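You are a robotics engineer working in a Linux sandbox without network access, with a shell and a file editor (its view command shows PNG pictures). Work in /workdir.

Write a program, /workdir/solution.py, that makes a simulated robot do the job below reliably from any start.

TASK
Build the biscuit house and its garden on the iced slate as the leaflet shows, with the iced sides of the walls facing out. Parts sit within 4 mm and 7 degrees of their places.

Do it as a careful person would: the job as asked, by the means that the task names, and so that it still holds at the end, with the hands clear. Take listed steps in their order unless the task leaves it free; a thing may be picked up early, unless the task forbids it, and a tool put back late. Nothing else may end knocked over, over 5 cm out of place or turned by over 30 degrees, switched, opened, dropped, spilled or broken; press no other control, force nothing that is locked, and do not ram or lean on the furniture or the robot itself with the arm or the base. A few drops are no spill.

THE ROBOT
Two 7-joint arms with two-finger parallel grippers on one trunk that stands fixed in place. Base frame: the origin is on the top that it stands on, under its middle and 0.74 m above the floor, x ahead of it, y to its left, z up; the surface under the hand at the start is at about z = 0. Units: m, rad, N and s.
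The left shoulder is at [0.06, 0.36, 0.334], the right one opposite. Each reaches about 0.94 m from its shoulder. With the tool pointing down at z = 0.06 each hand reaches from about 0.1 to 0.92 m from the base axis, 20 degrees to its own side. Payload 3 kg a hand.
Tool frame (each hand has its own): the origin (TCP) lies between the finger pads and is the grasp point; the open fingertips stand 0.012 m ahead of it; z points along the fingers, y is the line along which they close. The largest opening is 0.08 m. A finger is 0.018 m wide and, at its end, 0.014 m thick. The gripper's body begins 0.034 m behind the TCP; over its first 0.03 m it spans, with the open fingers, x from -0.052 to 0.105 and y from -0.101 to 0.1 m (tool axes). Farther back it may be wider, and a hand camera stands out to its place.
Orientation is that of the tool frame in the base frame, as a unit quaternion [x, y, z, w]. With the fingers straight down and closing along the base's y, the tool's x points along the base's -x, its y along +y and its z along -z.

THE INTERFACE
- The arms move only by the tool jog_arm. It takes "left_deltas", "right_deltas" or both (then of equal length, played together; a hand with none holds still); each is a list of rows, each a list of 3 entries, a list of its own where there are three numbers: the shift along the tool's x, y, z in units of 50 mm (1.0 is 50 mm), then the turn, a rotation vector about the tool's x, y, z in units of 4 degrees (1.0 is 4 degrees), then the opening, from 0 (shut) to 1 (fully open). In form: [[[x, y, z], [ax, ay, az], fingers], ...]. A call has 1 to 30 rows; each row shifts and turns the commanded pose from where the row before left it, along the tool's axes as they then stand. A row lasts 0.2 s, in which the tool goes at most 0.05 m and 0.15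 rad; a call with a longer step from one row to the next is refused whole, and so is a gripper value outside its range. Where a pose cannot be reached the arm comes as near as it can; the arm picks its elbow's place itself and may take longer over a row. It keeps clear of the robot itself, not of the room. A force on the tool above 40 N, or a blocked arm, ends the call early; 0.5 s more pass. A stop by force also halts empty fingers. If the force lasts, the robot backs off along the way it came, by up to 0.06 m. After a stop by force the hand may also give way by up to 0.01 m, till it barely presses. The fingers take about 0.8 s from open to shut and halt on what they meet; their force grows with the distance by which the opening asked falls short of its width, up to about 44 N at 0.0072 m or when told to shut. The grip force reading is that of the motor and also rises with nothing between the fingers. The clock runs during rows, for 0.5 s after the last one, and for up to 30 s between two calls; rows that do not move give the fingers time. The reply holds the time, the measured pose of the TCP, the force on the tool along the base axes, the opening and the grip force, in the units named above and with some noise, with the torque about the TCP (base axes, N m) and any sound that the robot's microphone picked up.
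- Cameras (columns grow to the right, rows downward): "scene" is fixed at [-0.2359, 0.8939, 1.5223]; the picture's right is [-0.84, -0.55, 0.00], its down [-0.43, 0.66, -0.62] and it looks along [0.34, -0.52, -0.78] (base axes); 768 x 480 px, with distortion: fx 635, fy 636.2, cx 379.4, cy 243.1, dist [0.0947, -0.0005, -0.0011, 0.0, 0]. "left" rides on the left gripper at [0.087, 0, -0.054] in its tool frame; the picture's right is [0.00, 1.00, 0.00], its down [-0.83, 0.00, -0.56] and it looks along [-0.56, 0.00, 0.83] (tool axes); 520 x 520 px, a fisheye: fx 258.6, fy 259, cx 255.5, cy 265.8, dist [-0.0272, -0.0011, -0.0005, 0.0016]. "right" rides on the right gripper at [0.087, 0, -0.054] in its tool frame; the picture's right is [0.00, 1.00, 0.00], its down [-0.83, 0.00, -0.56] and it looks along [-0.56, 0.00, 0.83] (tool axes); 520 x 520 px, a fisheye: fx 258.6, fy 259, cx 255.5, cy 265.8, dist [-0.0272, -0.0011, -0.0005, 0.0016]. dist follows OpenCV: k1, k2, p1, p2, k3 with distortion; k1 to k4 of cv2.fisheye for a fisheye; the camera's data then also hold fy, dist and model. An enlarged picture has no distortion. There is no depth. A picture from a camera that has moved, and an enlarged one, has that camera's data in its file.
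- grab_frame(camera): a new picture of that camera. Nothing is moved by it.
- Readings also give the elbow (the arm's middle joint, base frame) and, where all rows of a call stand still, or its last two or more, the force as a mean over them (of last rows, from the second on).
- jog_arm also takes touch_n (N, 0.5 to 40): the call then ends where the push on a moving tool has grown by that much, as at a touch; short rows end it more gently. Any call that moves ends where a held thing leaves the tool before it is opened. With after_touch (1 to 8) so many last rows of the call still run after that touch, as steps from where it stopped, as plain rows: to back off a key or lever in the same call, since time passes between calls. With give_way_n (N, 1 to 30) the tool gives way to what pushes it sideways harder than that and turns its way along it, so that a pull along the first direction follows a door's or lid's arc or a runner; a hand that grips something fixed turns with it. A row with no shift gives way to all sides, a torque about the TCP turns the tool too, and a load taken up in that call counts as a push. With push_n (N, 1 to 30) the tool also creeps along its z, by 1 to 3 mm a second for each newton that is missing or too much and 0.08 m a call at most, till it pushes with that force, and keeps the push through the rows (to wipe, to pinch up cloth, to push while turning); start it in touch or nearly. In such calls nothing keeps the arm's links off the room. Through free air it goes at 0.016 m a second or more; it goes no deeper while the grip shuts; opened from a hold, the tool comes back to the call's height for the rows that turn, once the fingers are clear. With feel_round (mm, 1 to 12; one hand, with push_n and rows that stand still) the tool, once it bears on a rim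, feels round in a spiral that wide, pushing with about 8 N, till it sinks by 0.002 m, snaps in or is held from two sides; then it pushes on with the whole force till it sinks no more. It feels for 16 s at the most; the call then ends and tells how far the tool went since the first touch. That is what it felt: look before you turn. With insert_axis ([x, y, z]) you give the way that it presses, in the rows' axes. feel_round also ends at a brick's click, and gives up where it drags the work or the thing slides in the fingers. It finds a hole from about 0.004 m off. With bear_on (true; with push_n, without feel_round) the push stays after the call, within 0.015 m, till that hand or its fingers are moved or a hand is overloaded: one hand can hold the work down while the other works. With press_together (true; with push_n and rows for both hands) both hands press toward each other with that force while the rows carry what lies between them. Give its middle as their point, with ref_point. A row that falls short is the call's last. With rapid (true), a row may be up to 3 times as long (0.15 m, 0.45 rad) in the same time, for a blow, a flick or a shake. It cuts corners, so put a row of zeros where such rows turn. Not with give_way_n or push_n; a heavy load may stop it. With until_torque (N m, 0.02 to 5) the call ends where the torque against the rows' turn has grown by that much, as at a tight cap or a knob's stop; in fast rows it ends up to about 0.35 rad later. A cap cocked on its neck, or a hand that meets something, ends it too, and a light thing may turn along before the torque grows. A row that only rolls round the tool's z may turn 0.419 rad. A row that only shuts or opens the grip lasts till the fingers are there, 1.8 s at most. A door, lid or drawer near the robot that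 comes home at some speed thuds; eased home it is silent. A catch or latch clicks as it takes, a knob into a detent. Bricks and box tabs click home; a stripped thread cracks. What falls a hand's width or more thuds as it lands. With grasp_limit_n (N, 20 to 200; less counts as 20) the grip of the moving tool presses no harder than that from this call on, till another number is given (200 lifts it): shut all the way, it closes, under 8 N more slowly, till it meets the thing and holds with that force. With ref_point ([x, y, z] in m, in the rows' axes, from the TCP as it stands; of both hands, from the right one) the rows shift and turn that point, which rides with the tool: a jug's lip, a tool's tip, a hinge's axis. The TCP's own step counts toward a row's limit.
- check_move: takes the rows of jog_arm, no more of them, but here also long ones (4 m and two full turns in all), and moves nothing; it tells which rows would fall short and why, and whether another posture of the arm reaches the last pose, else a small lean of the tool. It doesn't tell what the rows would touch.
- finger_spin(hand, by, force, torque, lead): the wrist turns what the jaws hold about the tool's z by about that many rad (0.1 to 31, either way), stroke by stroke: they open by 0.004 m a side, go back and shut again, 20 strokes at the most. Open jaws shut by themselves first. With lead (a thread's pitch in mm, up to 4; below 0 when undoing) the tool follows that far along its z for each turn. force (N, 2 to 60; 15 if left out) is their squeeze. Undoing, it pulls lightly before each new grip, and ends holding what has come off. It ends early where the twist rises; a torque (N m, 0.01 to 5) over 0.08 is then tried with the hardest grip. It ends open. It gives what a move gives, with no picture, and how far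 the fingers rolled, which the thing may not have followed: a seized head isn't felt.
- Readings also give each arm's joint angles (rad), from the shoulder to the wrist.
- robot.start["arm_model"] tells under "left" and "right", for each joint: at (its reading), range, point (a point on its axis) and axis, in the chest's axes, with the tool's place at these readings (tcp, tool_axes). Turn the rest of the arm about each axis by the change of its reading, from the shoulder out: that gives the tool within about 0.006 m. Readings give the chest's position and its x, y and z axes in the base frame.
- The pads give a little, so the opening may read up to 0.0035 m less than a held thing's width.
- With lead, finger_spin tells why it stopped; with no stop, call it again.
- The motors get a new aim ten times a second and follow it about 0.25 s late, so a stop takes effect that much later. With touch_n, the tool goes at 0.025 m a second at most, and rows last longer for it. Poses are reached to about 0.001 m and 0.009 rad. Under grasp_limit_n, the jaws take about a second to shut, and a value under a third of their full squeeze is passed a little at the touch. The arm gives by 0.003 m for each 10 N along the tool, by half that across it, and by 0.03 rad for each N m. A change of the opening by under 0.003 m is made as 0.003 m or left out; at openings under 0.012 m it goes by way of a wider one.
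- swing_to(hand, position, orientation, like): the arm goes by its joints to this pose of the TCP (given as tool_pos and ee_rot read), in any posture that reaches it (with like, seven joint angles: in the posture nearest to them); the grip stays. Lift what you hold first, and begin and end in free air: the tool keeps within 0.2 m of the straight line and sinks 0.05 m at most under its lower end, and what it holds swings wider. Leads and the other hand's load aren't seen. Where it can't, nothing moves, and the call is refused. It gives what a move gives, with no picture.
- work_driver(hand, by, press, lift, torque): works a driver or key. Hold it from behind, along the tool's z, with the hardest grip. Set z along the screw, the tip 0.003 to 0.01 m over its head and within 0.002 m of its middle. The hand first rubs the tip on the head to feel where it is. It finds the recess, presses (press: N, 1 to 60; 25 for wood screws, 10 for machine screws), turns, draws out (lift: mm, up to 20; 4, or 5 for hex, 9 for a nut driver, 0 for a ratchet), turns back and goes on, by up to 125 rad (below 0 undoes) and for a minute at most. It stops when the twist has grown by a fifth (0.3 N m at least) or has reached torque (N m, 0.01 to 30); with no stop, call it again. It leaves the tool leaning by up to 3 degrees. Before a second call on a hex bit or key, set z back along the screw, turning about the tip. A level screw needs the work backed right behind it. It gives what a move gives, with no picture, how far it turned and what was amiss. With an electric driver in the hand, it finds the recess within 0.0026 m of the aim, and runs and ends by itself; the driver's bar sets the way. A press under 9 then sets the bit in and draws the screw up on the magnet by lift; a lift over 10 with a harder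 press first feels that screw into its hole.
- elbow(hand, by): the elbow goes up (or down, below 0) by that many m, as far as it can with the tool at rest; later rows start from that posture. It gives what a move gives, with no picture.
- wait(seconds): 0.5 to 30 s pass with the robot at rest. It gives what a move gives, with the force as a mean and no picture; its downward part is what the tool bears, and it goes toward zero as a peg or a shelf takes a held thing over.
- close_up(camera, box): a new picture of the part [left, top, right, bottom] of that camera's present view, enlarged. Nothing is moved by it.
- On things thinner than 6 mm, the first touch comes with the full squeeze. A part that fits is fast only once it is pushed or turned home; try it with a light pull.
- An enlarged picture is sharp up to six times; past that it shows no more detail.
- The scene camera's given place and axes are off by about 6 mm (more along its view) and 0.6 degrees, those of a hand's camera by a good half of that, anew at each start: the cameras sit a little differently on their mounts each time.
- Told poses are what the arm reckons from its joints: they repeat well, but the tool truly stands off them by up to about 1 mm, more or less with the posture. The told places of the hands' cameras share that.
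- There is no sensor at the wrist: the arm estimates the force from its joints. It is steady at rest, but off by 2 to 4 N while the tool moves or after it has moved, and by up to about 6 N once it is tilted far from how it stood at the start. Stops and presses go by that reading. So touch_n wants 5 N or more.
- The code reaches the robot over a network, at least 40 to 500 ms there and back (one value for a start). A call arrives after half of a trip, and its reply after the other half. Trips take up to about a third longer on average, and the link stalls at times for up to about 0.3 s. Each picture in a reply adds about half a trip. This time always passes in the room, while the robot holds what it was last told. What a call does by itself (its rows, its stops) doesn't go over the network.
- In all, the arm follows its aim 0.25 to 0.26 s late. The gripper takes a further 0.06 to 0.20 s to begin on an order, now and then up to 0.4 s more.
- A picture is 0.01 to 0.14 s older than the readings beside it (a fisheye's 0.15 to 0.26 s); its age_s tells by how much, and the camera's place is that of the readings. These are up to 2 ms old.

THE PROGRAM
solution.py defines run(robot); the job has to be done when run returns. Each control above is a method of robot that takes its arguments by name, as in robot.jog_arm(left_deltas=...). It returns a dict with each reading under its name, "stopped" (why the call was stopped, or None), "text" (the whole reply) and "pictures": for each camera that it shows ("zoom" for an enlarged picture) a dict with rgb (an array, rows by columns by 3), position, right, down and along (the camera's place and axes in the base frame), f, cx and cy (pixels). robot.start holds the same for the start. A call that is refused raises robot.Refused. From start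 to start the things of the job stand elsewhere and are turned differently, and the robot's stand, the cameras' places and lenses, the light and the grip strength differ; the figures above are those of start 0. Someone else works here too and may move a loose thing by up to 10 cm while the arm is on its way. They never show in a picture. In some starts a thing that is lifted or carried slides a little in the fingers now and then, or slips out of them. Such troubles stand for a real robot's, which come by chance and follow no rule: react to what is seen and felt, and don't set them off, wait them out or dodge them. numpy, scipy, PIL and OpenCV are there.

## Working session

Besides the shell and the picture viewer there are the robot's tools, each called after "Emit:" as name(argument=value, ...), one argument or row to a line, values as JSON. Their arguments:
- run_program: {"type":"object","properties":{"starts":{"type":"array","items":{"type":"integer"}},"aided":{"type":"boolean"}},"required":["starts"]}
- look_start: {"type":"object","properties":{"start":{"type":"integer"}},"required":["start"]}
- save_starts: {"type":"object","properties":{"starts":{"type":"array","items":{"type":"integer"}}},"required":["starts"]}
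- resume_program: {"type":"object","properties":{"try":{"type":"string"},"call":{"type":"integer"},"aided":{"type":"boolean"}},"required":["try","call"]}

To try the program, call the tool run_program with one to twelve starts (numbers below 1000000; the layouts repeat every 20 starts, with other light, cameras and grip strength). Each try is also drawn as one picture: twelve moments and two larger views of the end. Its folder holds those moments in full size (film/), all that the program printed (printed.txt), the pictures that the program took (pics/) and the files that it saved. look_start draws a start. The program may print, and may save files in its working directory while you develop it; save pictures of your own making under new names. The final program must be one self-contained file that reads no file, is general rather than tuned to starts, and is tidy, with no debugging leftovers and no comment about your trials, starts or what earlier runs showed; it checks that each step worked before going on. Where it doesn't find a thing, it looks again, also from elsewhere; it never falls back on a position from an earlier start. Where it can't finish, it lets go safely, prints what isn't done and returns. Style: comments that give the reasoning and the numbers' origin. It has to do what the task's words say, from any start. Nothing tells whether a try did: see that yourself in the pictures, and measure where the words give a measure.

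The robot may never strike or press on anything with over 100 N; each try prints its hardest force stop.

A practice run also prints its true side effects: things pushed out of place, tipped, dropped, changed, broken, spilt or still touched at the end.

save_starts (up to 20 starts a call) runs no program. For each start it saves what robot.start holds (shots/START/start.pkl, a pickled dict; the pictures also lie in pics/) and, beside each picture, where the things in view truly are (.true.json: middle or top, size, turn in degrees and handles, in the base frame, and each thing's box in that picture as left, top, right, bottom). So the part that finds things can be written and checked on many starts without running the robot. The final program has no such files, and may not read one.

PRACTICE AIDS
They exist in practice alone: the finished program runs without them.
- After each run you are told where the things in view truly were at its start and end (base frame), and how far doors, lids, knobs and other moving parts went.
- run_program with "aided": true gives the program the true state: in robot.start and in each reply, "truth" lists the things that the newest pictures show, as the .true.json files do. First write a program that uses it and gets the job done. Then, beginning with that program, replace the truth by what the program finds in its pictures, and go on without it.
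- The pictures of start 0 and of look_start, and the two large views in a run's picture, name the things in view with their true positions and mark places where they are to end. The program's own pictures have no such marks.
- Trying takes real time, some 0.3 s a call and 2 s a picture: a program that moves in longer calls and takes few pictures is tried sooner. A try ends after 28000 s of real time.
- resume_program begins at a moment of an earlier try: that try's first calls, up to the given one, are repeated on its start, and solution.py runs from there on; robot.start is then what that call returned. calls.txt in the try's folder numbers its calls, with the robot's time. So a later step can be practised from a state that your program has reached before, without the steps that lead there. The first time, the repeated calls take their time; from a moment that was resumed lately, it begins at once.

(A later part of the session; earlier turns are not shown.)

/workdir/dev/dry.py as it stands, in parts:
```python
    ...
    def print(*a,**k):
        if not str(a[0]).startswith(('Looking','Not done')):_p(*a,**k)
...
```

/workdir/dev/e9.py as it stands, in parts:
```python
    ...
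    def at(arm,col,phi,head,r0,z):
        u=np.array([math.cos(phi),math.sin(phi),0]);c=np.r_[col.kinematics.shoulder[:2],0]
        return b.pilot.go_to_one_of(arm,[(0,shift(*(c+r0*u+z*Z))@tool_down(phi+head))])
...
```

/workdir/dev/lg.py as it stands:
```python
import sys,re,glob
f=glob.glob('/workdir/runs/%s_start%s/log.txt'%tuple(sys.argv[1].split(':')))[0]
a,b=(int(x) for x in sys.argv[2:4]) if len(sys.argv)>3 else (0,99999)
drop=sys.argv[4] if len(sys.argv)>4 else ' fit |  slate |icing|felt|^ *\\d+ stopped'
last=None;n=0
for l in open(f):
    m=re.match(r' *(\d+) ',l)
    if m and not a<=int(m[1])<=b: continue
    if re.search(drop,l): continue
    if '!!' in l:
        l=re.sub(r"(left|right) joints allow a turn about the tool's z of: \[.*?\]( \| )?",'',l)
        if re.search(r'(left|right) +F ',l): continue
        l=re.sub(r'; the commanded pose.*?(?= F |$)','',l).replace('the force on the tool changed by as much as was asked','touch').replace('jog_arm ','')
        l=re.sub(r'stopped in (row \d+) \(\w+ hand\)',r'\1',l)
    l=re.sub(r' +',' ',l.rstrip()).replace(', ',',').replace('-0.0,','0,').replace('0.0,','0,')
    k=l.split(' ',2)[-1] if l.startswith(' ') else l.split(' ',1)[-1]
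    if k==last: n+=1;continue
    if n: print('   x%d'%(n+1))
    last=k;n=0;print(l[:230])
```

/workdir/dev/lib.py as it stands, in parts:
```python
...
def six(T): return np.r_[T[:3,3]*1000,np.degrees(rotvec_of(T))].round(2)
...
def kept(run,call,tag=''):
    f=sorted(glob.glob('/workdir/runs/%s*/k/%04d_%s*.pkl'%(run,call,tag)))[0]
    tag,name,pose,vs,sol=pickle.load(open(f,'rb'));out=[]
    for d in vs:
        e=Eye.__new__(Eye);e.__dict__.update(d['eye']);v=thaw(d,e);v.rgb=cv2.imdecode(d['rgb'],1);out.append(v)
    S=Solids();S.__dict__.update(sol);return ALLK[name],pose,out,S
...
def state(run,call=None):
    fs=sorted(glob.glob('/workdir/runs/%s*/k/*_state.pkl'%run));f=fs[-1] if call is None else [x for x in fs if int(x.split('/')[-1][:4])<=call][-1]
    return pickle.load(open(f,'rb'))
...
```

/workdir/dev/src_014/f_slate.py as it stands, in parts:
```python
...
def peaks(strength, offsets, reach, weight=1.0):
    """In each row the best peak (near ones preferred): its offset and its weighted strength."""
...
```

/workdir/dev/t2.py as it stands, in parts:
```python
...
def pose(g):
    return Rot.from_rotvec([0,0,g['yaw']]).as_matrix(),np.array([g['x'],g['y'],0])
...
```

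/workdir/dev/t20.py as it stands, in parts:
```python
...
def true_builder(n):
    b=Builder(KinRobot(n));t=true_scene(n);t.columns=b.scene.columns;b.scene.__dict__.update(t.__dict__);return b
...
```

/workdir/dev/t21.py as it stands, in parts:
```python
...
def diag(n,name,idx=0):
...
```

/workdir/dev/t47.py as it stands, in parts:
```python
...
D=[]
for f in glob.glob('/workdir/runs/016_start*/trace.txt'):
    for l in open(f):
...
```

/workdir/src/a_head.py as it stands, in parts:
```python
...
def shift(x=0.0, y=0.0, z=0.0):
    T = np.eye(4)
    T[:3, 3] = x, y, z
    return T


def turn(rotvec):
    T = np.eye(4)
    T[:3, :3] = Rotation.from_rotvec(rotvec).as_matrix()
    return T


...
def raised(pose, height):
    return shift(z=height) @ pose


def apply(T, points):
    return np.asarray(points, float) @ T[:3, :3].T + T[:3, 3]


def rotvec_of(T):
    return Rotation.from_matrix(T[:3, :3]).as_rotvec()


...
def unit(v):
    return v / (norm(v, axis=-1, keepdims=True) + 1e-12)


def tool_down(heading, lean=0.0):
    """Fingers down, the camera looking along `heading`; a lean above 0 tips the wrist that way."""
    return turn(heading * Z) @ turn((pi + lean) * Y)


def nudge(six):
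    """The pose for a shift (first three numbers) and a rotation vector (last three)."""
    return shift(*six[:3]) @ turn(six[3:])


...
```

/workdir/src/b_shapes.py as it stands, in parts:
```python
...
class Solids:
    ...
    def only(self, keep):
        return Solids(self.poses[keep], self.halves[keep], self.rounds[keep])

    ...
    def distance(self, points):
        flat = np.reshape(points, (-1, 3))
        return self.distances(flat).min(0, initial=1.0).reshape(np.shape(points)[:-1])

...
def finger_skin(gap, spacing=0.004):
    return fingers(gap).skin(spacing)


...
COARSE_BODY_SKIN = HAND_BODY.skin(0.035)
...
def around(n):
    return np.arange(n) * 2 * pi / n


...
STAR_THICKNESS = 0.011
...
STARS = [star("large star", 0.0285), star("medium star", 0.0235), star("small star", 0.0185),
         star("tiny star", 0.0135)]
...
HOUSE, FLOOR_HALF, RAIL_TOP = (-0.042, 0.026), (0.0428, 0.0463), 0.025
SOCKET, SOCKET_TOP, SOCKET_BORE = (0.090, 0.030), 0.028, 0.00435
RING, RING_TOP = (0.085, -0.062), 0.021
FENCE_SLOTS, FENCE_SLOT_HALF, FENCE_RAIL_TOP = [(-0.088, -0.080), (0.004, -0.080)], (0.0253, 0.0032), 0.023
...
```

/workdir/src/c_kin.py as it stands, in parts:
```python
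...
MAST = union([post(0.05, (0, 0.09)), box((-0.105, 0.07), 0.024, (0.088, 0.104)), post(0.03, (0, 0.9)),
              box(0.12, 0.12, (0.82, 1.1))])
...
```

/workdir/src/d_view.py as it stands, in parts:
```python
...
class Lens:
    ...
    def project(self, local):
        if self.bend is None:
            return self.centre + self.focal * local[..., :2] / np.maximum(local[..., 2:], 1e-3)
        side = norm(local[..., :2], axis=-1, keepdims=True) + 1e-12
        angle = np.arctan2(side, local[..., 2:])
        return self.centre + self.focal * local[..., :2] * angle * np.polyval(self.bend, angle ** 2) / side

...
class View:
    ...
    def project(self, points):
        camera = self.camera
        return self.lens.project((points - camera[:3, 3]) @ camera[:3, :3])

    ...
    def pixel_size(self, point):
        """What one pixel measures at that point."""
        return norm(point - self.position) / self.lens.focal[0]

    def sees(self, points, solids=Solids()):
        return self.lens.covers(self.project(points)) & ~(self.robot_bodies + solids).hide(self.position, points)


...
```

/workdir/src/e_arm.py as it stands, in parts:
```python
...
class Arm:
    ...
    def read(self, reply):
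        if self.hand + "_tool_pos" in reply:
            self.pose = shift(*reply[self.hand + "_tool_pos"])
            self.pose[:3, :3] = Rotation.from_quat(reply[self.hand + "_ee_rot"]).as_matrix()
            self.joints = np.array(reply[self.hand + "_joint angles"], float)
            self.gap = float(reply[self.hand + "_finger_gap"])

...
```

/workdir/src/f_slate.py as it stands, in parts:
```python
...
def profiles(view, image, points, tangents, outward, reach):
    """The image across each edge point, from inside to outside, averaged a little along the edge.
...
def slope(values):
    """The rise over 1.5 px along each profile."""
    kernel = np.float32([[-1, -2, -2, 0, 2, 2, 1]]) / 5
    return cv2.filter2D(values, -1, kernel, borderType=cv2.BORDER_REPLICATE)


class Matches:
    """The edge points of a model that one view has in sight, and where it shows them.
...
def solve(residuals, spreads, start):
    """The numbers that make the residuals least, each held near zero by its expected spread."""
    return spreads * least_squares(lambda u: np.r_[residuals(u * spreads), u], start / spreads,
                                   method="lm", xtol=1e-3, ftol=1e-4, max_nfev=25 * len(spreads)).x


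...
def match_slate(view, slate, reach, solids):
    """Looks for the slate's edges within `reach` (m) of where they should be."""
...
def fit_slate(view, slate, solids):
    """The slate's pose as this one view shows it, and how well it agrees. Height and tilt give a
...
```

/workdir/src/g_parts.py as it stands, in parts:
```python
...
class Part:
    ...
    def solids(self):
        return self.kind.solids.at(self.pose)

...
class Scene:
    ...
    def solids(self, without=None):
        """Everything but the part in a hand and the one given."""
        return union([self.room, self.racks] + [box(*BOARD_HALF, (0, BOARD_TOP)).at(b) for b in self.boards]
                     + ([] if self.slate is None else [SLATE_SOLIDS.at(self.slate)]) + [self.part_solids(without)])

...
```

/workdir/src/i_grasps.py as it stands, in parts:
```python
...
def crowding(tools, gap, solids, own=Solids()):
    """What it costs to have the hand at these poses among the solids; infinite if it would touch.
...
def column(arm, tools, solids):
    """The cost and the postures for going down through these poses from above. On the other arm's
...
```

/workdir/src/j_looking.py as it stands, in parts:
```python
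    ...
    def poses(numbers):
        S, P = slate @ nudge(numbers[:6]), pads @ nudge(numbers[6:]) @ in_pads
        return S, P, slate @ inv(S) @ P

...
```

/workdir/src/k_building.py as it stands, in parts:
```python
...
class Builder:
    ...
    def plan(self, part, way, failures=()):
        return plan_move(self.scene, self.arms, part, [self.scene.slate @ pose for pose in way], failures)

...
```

View /workdir/pics/m.png

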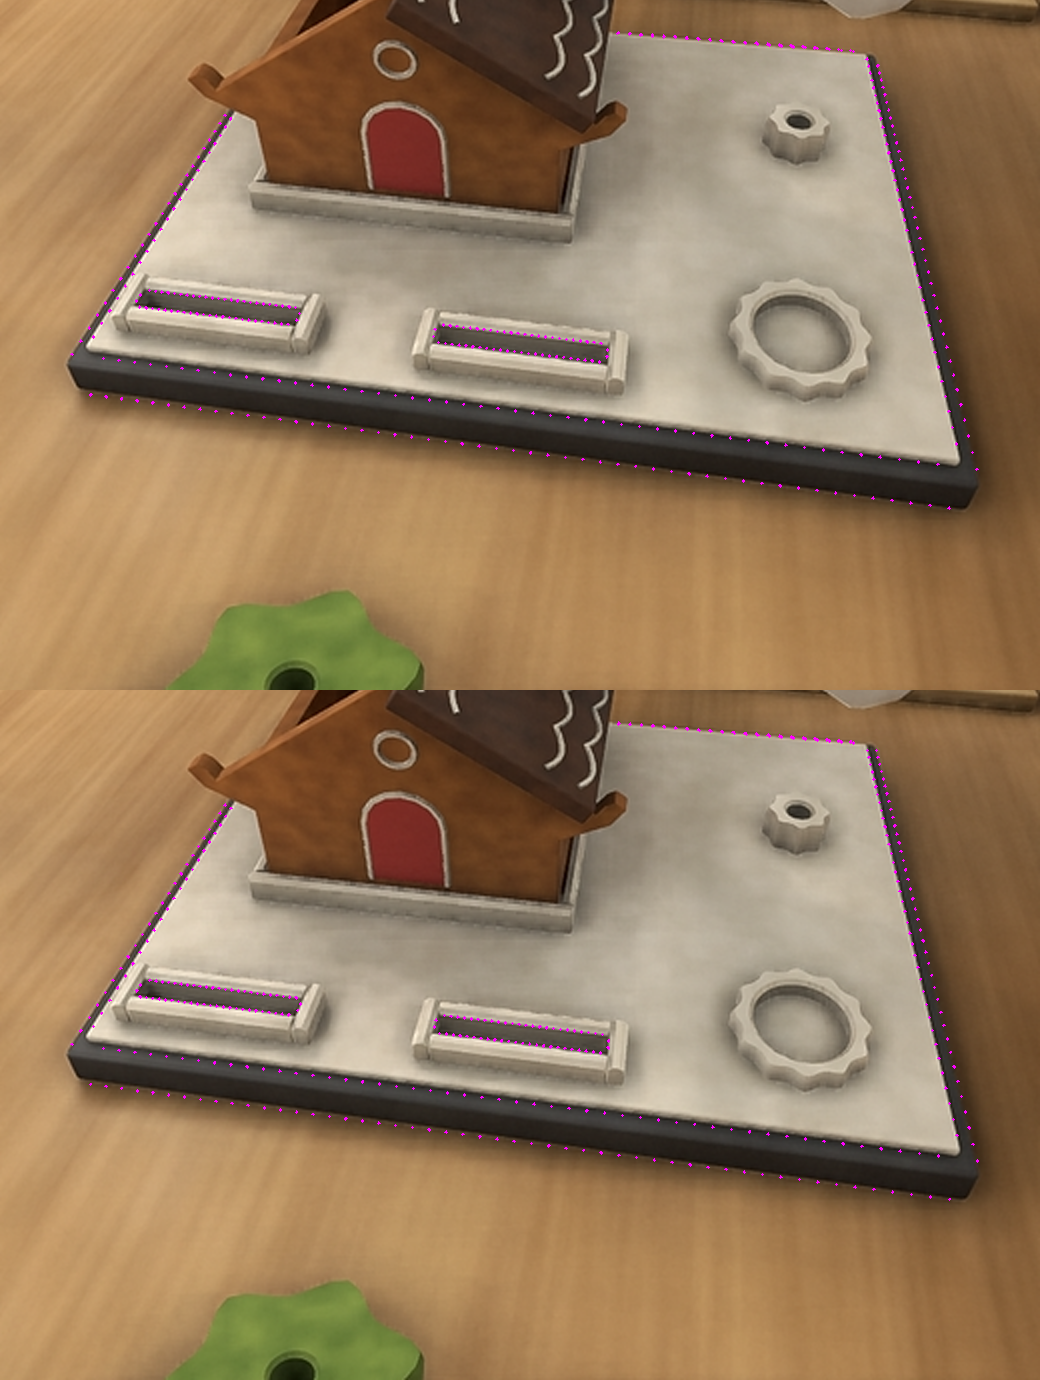

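```bash
cd /workdir; export OMP_NUM_THREADS=1; cat > dev/t54.py <<'E'
exec(open('/workdir/dev/lib.py').read())
_se=slate_edges
def part_edges(sel):
    def f(eye):
        r=_se(eye);P=r[0];slot=(P[:,2]==FENCE_RAIL_TOP);house=P[:,2]==RAIL_TOP
        k={'all':slot|~slot,'outer':~slot&~house,'slot':slot,'house':house}[sel];return [a[k] for a in r]
    return f
for r in('016_start13','016_start3','016_start5','016_start10','016_start16','016_start6'):
  seen=[]
  for f in sorted(glob.glob('/workdir/runs/%s/k/*gauge*'%r)):
    c=int(f.split('/')[-1][:4]);k,T,vs,S=kept(r,c,'gauge');v=vs[1]
    if any(norm(v.position-p)<.02 for p in seen):continue
    seen.append(v.position);sl=state(r,c)['slate'];H=S.only(S.poses[:,2,3]>.03)+k.solids.at(T)
    slate_edges=part_edges('all');s0,a0=fit_slate(v,sl,H)
    slate_edges=part_edges('outer');s1,a1=fit_slate(v,sl,H)
    slate_edges=part_edges('slot');m=match_slate(v,s1,.003,H);e=apply(inv(s1),v.position)
    P=m.points[m.found];pk=m.peaks[m.found]*v.pixel_size(apply(s1,[-.04,-.08,.02]))*1000
    near=abs(P[:,1]+.08+.0032)<1e-5;far=abs(P[:,1]+.08-.0032)<1e-5
    print(r[9:],c,'eye',e.round(2),'%.2f %.2f'%(a0,a1),six(inv(s1)@s0)[[0,1,2,5]],'out %.1f in %.1f'%(np.median(pk[near]) if near.sum()>5 else np.nan,np.median(pk[far]) if far.sum()>5 else np.nan))
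E
python dev/t54.py
```

```text
13 70 eye [ 0.   -0.22  0.18] 0.62 0.70 [-0.06 -0.13 -0.12  0.04] out 1.5 in -1.2
13 105 eye [0.16 0.29 0.21] 0.67 0.46 [-0.06 -0.5  -0.63 -0.02] out -0.6 in 0.3
13 158 eye [ 0.28 -0.09  0.16] 0.78 0.66 [ 0.33  0.02 -0.04 -0.  ] out 0.3 in 0.3
13 194 eye [0.26 0.02 0.24] 0.87 0.81 [ 0.03  0.06 -0.19 -0.  ] out -0.1 in 0.5
13 290 eye [ 0.03 -0.25  0.25] 0.63 0.71 [-0.14 -1.02  0.13  0.1 ] out 1.5 in -1.2
13 325 eye [ 0.04 -0.27  0.21] 0.67 0.77 [-0.17 -0.96  0.11  0.24] out 1.4 in -1.1
13 354 eye [-0.07 -0.27  0.35] 0.75 0.86 [-0.11 -0.5  -0.7   0.14] out 1.3 in -0.9
3 71 eye [0.14 0.31 0.18] 0.64 0.42 [-0.08 -1.33 -0.75 -0.2 ] out -0.2 in 0.4
3 110 eye [-0.24  0.19  0.18] 0.63 0.57 [ 0.64 -0.65 -0.97  0.02] out -0.7 in 0.7
3 171 eye [0.3  0.09 0.16] 0.67 0.56 [-0.23  0.03 -0.47 -0.05] out -0.6 in 0.5
3 204 eye [-0.46  0.08  0.19] 0.73 0.76 [ 1.54  0.02 -0.79  0.  ] out -0.9 in 0.7
3 274 eye [0.11 0.38 0.24] 0.49 0.43 [ 0.02 -0.66 -0.11  0.03] out -0.0 in -0.3
3 307 eye [-0.44  0.08  0.23] 0.79 0.74 [ 0.42  0.02 -0.32 -0.04] out -0.4 in 0.4
5 72 eye [-0.17 -0.27  0.21] 0.68 0.59 [-0.16 -1.78 -0.05  0.16] out 1.9 in -1.9
5 107 eye [ 0.21 -0.17  0.18] 0.78 0.62 [-0.13  0.24 -0.86 -0.08] out 0.6 in -0.8
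5 150 eye [ 0.29 -0.03  0.16] 0.82 0.74 [ 0.23  0.03 -0.41  0.06] out -0.4 in 0.3
5 185 eye [-0.34 -0.12  0.16] 0.62 0.50 [ 0.16 -0.18 -0.25  0.08] out 0.5 in -0.9
5 234 eye [-0.01 -0.26  0.21] 0.75 0.75 [-0.03  4.39  0.05  0.01] out nan in nan
5 280 eye [ 0.02 -0.25  0.2 ] 0.73 0.74 [ 0.11 -1.84  0.05 -0.06] out 1.6 in -1.5
10 73 eye [ 0.02 -0.21  0.17] 0.58 0.74 [ 0.3  -0.   -0.42  0.17] out 1.6 in -1.6
10 107 eye [0.1  0.24 0.18] 0.80 0.69 [ 0.05 -0.09 -0.26 -0.01] out -0.2 in 0.3
10 161 eye [0.37 0.04 0.19] 0.86 0.79 [-0.08  0.03 -0.22 -0.01] out -0.5 in 0.2
10 197 eye [0.34 0.04 0.29] 0.89 0.84 [-0.09  0.03 -0.22  0.02] out -0.0 in 0.3
10 247 eye [ 0.05 -0.28  0.34] 0.82 0.91 [-0.05 -0.57 -0.    0.1 ] out 1.3 in -1.2
10 284 eye [-0.17 -0.02  0.27] 0.99 0.98 [ 0.01 -0.06 -0.67 -0.03] out 0.1 in 0.3
10 288 eye [-0.18 -0.03  0.15] 0.96 0.98 [ 0.06  0.17 -0.15 -0.08] out -0.3 in 0.5
16 71 eye [ 0.05 -0.21  0.18] 0.66 0.71 [ 0.16 -0.11 -0.46  0.17] out 1.6 in -1.6
16 108 eye [ 0.19 -0.31  0.21] 0.76 0.60 [-0.1   0.13 -0.57  0.01] out 0.8 in -1.2
16 168 eye [0.3  0.07 0.17] 0.76 0.66 [-0.41  0.05 -0.47 -0.03] out -0.8 in 0.4
16 202 eye [0.25 0.08 0.25] 0.92 0.89 [-0.09  0.02 -0.33 -0.02] out -0.5 in 0.4
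16 263 eye [-0.12 -0.25  0.21] 0.65 0.69 [-0.03 -0.52 -0.42  0.11] out 1.3 in -1.5
16 304 eye [ 0.14 -0.25  0.29] 0.73 0.74 [-0.05 -0.29 -0.28  0.17] out 1.2 in -1.2
6 74 eye [0.15 0.31 0.18] 0.62 0.41 [ 0.02 -1.5  -1.06 -0.11] out -0.2 in 0.6
6 115 eye [-0.23  0.19  0.22] 0.68 0.58 [-0.61  0.08  0.42  0.07] out 0.2 in -0.4
6 169 eye [-0.37  0.08  0.19] 0.61 0.57 [ 1.01  0.05 -0.85  0.04] out -0.9 in 0.7
6 205 eye [-0.39  0.07  0.16] 0.62 0.48 [ 0.25 -0.01 -0.16  0.02] out -0.4 in 0.1
6 266 eye [-0.02  0.33  0.21] 0.64 0.67 [-0.13  1.22 -0.07 -0.04] out -1.0 in 1.0
6 303 eye [-0.54  0.1   0.27] 0.76 0.69 [ 0.38  0.   -0.25 -0.02] out -0.3 in 0.3
```

```bash
cd /workdir; export OMP_NUM_THREADS=1; cat > dev/t55.py <<'E'
exec(open('/workdir/dev/lib.py').read())
NAMES='itx ity itz ifx ify ifz stx sty stz sfx sfy sfz hx hy hhx hhy hz s1 s2 sy shx shy sz'.split()
G0=np.array([.125,.095,.015,.125,.095,.012,.13,.1,.012,.13,.1,0,*HOUSE,*FLOOR_HALF,RAIL_TOP,FENCE_SLOTS[0][0],FENCE_SLOTS[1][0],FENCE_SLOTS[0][1],*FENCE_SLOT_HALF,FENCE_RAIL_TOP])
def edges(eye,g):
    R=[((0,0),g[0:3],g[3:6],-1,.005,G0[0:2]),((0,0),g[6:9],g[9:12],1,.005,G0[6:8]),(g[12:14],g[14:17],g[14:17],-1,.003,G0[14:16])]+[((g[i],g[19]),g[20:23],g[20:23],1,.002,G0[20:22]) for i in(17,18)]
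    rows=[]
    for j,(c,top,foot,step,sp,h0) in enumerate(R):
        for o in(X,Y,-X,-Y):
            t=np.cross(Z,o);near=(eye-np.r_[h0,0]*o)@o>0;h=foot if near else top;L=np.abs(t[:2])@h0-sp
            mid=np.r_[c,0]+np.r_[h[:2],0]*o+h[2]*Z;s=np.linspace(-L,L,int(2*L/sp)+1)
            rows.append(np.c_[mid+s[:,None]*t,np.tile(np.r_[t,o,step,2*min(j,3)+(near and j<2)],(len(s),1))])
    return np.concatenate(rows)
V=[]
for r in sorted(glob.glob('/workdir/runs/016_start*')):
  r=r.split('/')[-1];seen=[]
  for f in sorted(glob.glob('/workdir/runs/%s/k/*gauge*'%r)+glob.glob('/workdir/runs/%s/k/*remeasure*'%r)):
    c=int(f.split('/')[-1][:4])
    if c>350:continue
    k,T,vs,S=kept(r,c,f.split('/')[-1][5:9])
    for v in vs:
        if any(norm(v.position-p)<.04 for p in seen):continue
        seen.append(v.position);sl=state(r,c)['slate'];H=S.only(S.poses[:,2,3]>.03)+k.solids.at(T)
        s0,a0=fit_slate(v,sl,H)
        if a0>.45:
            v.grey=v.rgb.mean(2,dtype=np.float32);v.rgb=v.rgb[:1,:1].copy();V.append([v,s0,H,s0.copy()])
print(len(V))
g=G0.copy();bias=0.
for it,reach in enumerate((.003,.003,.002,.002,.0015,.0015,.001)):
    n=len(g)+1;A=np.diag(1/np.r_[np.full(len(g),.002),1.]**2);A[11,11]=1e12;bb=A@np.r_[G0-g,-bias];back=[];st=np.zeros((8,2))
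    for w in V:
        v,s,H,s0=w;eye=apply(inv(s),v.position);E=edges(eye,g);R=s[:3,:3].T;rp=max(1.5,reach/v.pixel_size(s[:3,3]))
        px,nr,off,val=profiles(v,v.grey,apply(s,E[:,:3]),E[:,3:6]@R,E[:,6:9]@R,rp);seen=v.sees(apply(s,E[:,:3]),H)
        m=Matches(v,s,E[seen,:3],px[seen],nr[seen],off,(slope(val)*E[:,9:10])[seen]/5,rp);f=m.found;step=E[seen,9]
        o=lambda P,T:((v.project(apply(T,P[seen,:3]))-m.pixels)*m.normals).sum(1)
        Jg=np.c_[np.array([o(edges(eye,g+1e-5*d),s)/1e-5 for d in np.eye(len(g))]).T,step];Jp=np.array([o(E,s@nudge(1e-5*d))/1e-5 for d in np.eye(6)]).T
        e=m.peaks-bias*step;W=f/m.spread**2/(1+(e/m.spread)**2)/4
        for j in range(8): q=E[seen,10]==j;st[j]+=(f&(abs(e/m.spread)<2))[q].sum(),q.sum()
        pr=1/np.array([.004,.004,.0012,.003,.003,.02])**2;d=inv(s)@s0;d=np.r_[d[:3,3],rotvec_of(d)];d[2]=-s[2,3]
        C=Jp.T*W@Jp+np.diag(pr);B=Jg.T*W@Jp;c=Jp.T*W@e+pr*d
        A+=Jg.T*W@Jg-B@inv(C)@B.T;bb+=Jg.T*W@e-B@inv(C)@c;back.append((C,B,c))
    dg=np.linalg.solve(A,bb);g+=dg[:-1];bias+=dg[-1]
    for w,(C,B,c) in zip(V,back): w[1]=w[1]@nudge(inv(C)@(c-B.T@dg))
    print(it,(st[:,0]/np.maximum(st[:,1],1)).round(2),round(bias,2))
sd=np.sqrt(np.diag(inv(A)))
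print(' '.join('%s %.1f(%+.1f±%.1f)'%(n,1000*a,1000*(a-b),1000*s) for n,a,b,s in zip(NAMES,g,G0,sd)))
E
python dev/t55.py
```

```text
196
0 [0.96 0.8  0.74 0.73 0.97 0.   0.98 0.  ] 0.08
1 [0.96 0.94 0.75 0.74 0.98 0.   0.99 0.  ] 0.09
2 [0.96 0.96 0.73 0.73 0.97 0.   0.98 0.  ] 0.1
3 [0.96 0.96 0.74 0.73 0.97 0.   0.98 0.  ] 0.1
4 [0.96 0.96 0.73 0.72 0.96 0.   0.98 0.  ] 0.1
5 [0.96 0.96 0.73 0.72 0.96 0.   0.98 0.  ] 0.1
6 [0.96 0.96 0.72 0.72 0.96 0.   0.98 0.  ] 0.1
itx 125.5(+0.5±0.1) ity 95.5(+0.5±0.1) itz 14.6(-0.4±0.1) ifx 125.2(+0.2±0.1) ify 95.4(+0.4±0.1) ifz 14.1(+2.1±0.1) stx 129.9(-0.1±0.1) sty 99.9(-0.1±0.1) stz 12.2(+0.2±0.1) sfx 129.8(-0.2±0.1) sfy 99.9(-0.1±0.1) sfz 0.0(+0.0±0.0) hx -42.0(-0.0±0.0) hy 26.1(+0.1±0.0) hhx 42.9(+0.1±0.0) hhy 46.6(+0.3±0.0) hz 24.4(-0.6±0.1) s1 -88.2(-0.2±0.1) s2 3.9(-0.1±0.0) sy -80.3(-0.3±0.0) shx 25.4(+0.1±0.0) shy 3.2(-0.0±0.0) sz 22.0(-1.0±0.1)
```

```bash
cd /workdir; export OMP_NUM_THREADS=1; python - <<'E'
s=open('dev/t55.py').read()
s=s.replace("shx shy sz'","shx shy sz kx ky kz kr rx ry rz rr'").replace("*FENCE_SLOT_HALF,FENCE_RAIL_TOP])","*FENCE_SLOT_HALF,FENCE_RAIL_TOP,*SOCKET,SOCKET_TOP,SOCKET_BORE,*RING,RING_TOP,.0142])\nG0[[2,5,22,16]]=.0146,.0141,.022,.0244")
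s=s.replace("    return np.concatenate(rows)","""    for j,i in((5,23),(7,27)):
        a=around(16);o=np.c_[np.cos(a),np.sin(a),0*a];rows.append(np.c_[g[i:i+3]+g[i+3]*o,np.cross(Z,o),o,1+0*a,j+0*a])
    return np.concatenate(rows)""")
open('dev/t55.py','w').write(s)
E
python dev/t55.py | tail -2; cat dev/ed.py
```

```text
6 [0.95 0.97 0.72 0.72 0.96 0.99 0.98 0.97] 0.08
itx 125.4(+0.4±0.1) ity 95.5(+0.5±0.0) itz 14.6(+0.0±0.1) ifx 125.2(+0.2±0.1) ify 95.4(+0.4±0.1) ifz 14.2(+0.1±0.1) stx 130.0(-0.0±0.1) sty 99.9(-0.1±0.1) stz 12.2(+0.2±0.1) sfx 129.9(-0.1±0.1) sfy 99.9(-0.1±0.1) sfz 0.0(+0.0±0.0) hx -42.0(-0.0±0.0) hy 26.1(+0.1±0.0) hhx 42.9(+0.1±0.0) hhy 46.6(+0.3±0.0) hz 24.4(-0.0±0.1) s1 -88.3(-0.3±0.1) s2 3.9(-0.1±0.0) sy -80.3(-0.3±0.0) shx 25.4(+0.1±0.0) shy 3.2(+0.0±0.0) sz 22.0(+0.0±0.1) kx 90.2(+0.2±0.1) ky 30.1(+0.1±0.0) kz 26.3(-1.7±0.1) kr 4.1(-0.3±0.0) rx 85.1(+0.1±0.1) ry -62.2(-0.2±0.0) rz 20.2(-0.8±0.1) rr 14.2(-0.0±0.0)
def sub(f,a,b):
    f='/workdir/src/'+f;s=open(f).read();assert s.count(a)==1,(f,a[:60],s.count(a));open(f,'w').write(s.replace(a,b))
def between(f,a,b,new):
    f='/workdir/src/'+f;s=open(f).read();i=s.index(a);j=s.index(b,i) if b else len(s);open(f,'w').write(s[:i]+new+s[j:])
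```

```bash
cd /workdir; export OMP_NUM_THREADS=1; python dev/lg.py 016:4 56 82 'fit |icing' | cut -c1-200; python dev/lg.py 016:4 215 300 'fit |icing|held|slate |remeasure|JUDGE' | cut -c1-160;  python dev/lg.py 016:10 245 290 'fit |icing|held|slate |remeasure|JUDGE' | cut -c1-160; grep "fit roof" runs/016_start10/log.txt | sed -n 6,12p; grep "fit wall" runs/016_start4/log.txt | sed -n 6,16p
```

```text
 60 calibrated right [0.95 1. 1. ] [0.3207 0.0518 0. ] -22.61
 60 == FILL round window gable clock 81.1 real 249
 60 PLAN round window gable left 0.33 [-0.6 -0.0 82.9 -0.0 170.0 0.0]
 63 confirm round window gable 0.69 0.93 [0.1 0.5 0.2 -0.6 -0.5 0.2]
 67 grip 0.005 0.006 [0.7 0.2 -1.1 -0.0 0.0 0.1]
 72 watcher True [-98.9 -168.8 109.8 0.0 0.0 0.0]
 74 slate 0.75 [0.9 1.1 0.2 0.1 -0.2 -0.0]
 75 held [(478,0.98),(124,0.67),(165,0.17)] [0.6,-1.3,0.1,-0.1,0.1,-0.2,1.1,-0.5,2.8,-0.3,0.4,-0.1]
 75 held [(477,0.98),(130,0.72),(183,0.92)] [0.7,-1.3,0.2,0,0.1,-0.2,3.0,0,2.9,-0.1,0.1,-0.2]
 75 TROUBLE the round window gable has shifted in the fingers
 218 grip 0.0059 0.006 [0.0 -0.6 0.2 -0.4 -0.1 -0.2]
 220 SLIP at jog_arm right [386.1 273.4 241.0 125.9 -128.5 -0.7] other [407.9 507.3 470.7 -35.2 174.2 0.7] clock 378.8
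 220 TROUBLE it slipped out of the fingers
 275 == FILL wall clock 462.4 real 1090
 275 PLAN wall right 0.48 [-14.4 -0.0 50.9 -179.3 0.0 15.7]
 280 confirm wall 0.89 1.0 [-1.4 -1.4 -0.1 0.5 -0.3 -0.1]
 284 grip 0.0056 0.006 [-0.8 0.3 0.5 -0.3 0.1 -0.0]
 288 watcher True [233.5 -85.3 175.9 0.0 0.0 0.0]
 258 seated roof [-0.1 -0.3 0.4 -0.2 0.1 0.0]
 263 == FILL roof clock 483.6 real 1159
 263 PLAN roof right 0.79 [-0.6 -0.6 22.4 -159.8 -66.2 -21.0]
 267 confirm roof 0.72 1.0 [0.5 0.5 1.7 -0.1 -0.7 0.1]
 271 grip 0.0166 0.018 [0.6 -0.1 -0.8 0.1 -0.0 0.1]
 281 no route left
   x2
 281 watcher False [-225.9 873.7 369.5 0.0 0.0 0.0]
  56 fit roof 0.03 [ 0.3399 -0.2601  0.0189] False
  60 fit wall 0.05 [0.4616 0.4215 0.01  ] False
  60 fit wall 0.03 [0.4449 0.4052 0.0102] False
 275 fit wall 0.72 [0.3872 0.2781 0.0102] True
 275 fit wall 0.7 [0.3872 0.2781 0.0102] False
 275 fit wall 0.13 [0.3883 0.317  0.0103] False
 275 fit wall 0.05 [0.3862 0.2207 0.0001] False
```

```bash
cd /workdir; export OMP_NUM_THREADS=1; cat > dev/t56.py <<'E'
LIB=1;os_=__import__('os');os_.environ['LIB']='1';__name__='x';exec(open('/workdir/dev/t51.py').read())
for n in map(int,sys.argv[1:]):
  b=true_builder(n);sc=b.scene
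  for pl in b.places:
    p=[p for p in sc.parts if p.kind is pl.kind and not p.place][0]
    if pl.kind in STARS and not b.plan(p,pl.way):break
    p.pose=sc.slate@pl.pose;p.place=pl
  S=sc.solids(without=p)+sc.columns;F=sc.solids()+MAST;print(n,p.kind.name,p.pose[:3,3]);res=[]
  top=apply(p.pose,[0,0,STAR_THICKNESS]);S=S.near(top,.3)
  for gap in(.08,):
   fs=finger_skin(gap)
   for h,lean,tilt in itertools.product(around(36),np.radians(range(-60,61,15)),np.radians([-30,-20,-12,-6,6,12,20,30])):
    T=tool_down(h,lean)@turn(tilt*X);P=apply(T,fs);low=P[P[:,2]<P[:,2].min()+.001].mean(0)
    for off in (0,.012):
      U=shift(*(top-low+off*unit(np.array([.5,1,0]))))@T
      f=S.distance(apply(U,fs)).min();bd=S.distance(apply(U,COARSE_BODY_SKIN)).min()
      if f>.002 and bd>.004:
        k=[column(a,[raised(U,.03),U],F)[0] for a in b.arms]
        if np.isfinite(min(k)):res.append((round(min(k)+crowding([U],gap,S),1),round(math.degrees(h)),round(math.degrees(lean)),round(math.degrees(tilt)),off,np.round(k,1).tolist(),round(f,3),round(bd,3)))
  print(len(res));[print(' ',*r) for r in sorted(res)[:7]]
E
time python dev/t56.py 7 8 14
```

```text
7 medium star [ 0.237  -0.427   0.0005]
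43
  0.3 30 45 -20 0.012 [inf, 0.2] 0.011 0.015
  0.3 40 45 -30 0.012 [inf, 0.1] 0.012 0.013
  0.4 20 45 -12 0.012 [inf, 0.3] 0.011 0.013
  0.5 10 45 -6 0.012 [inf, 0.2] 0.008 0.011
  0.6 10 45 -12 0.012 [inf, 0.2] 0.011 0.01
  0.7 0 45 -6 0.012 [inf, 0.2] 0.007 0.009
  0.7 50 45 -30 0.012 [inf, 0.2] 0.012 0.011
8 medium star [ 0.212  -0.448   0.0005]
3
  3.9 60 45 -30 0.012 [inf, 2.6] 0.002 0.01
  inf 40 60 30 0.012 [inf, 2.5] 0.003 0.005
  inf 50 60 20 0.012 [inf, 3.6] 0.003 0.005
14 medium star [ 0.183  -0.427   0.0005]
1
  4.0 40 45 -30 0.012 [inf, 3.8] 0.008 0.013
real	0m43.195s
user	0m40.884s
sys	0m2.265s
```

```bash
cd /workdir; export OMP_NUM_THREADS=1; sed -i 's/np.radians(range(-60,61,15)),np.radians(\[-30,-20,-12,-6,6,12,20,30\])/np.radians(list(range(-70,-20,10))+list(range(30,80,10))),np.radians([-50,-40,-30,-20,-10,10,20,30,40,50])/; s/for off in (0,.012)/for off in (.012,)/' dev/t56.py; time python dev/t56.py 8 14
```

```text
8 medium star [ 0.212  -0.448   0.0005]
8
  2.3 50 50 -30 0.012 [inf, 0.6] 0.011 0.005
  2.7 60 50 -40 0.012 [inf, 0.3] 0.011 0.004
  2.8 40 50 -20 0.012 [inf, 0.8] 0.011 0.004
  3.1 70 50 -40 0.012 [inf, 1.4] 0.007 0.004
  3.2 60 50 -30 0.012 [inf, 2.0] 0.004 0.01
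  3.8 70 40 -40 0.012 [inf, 2.5] 0.005 0.007
  inf 40 60 30 0.012 [inf, 2.5] 0.003 0.005
14 medium star [ 0.183  -0.427   0.0005]
5
  1.9 40 50 -30 0.012 [inf, 1.4] 0.011 0.01
  1.9 50 50 -40 0.012 [inf, 0.7] 0.011 0.004
  2.6 30 50 -30 0.012 [inf, 1.3] 0.011 0.005
  3.1 20 50 -20 0.012 [inf, 2.0] 0.011 0.008
  3.8 10 50 -10 0.012 [inf, 2.4] 0.011 0.006
real	0m22.687s
user	0m20.515s
sys	0m2.138s
```

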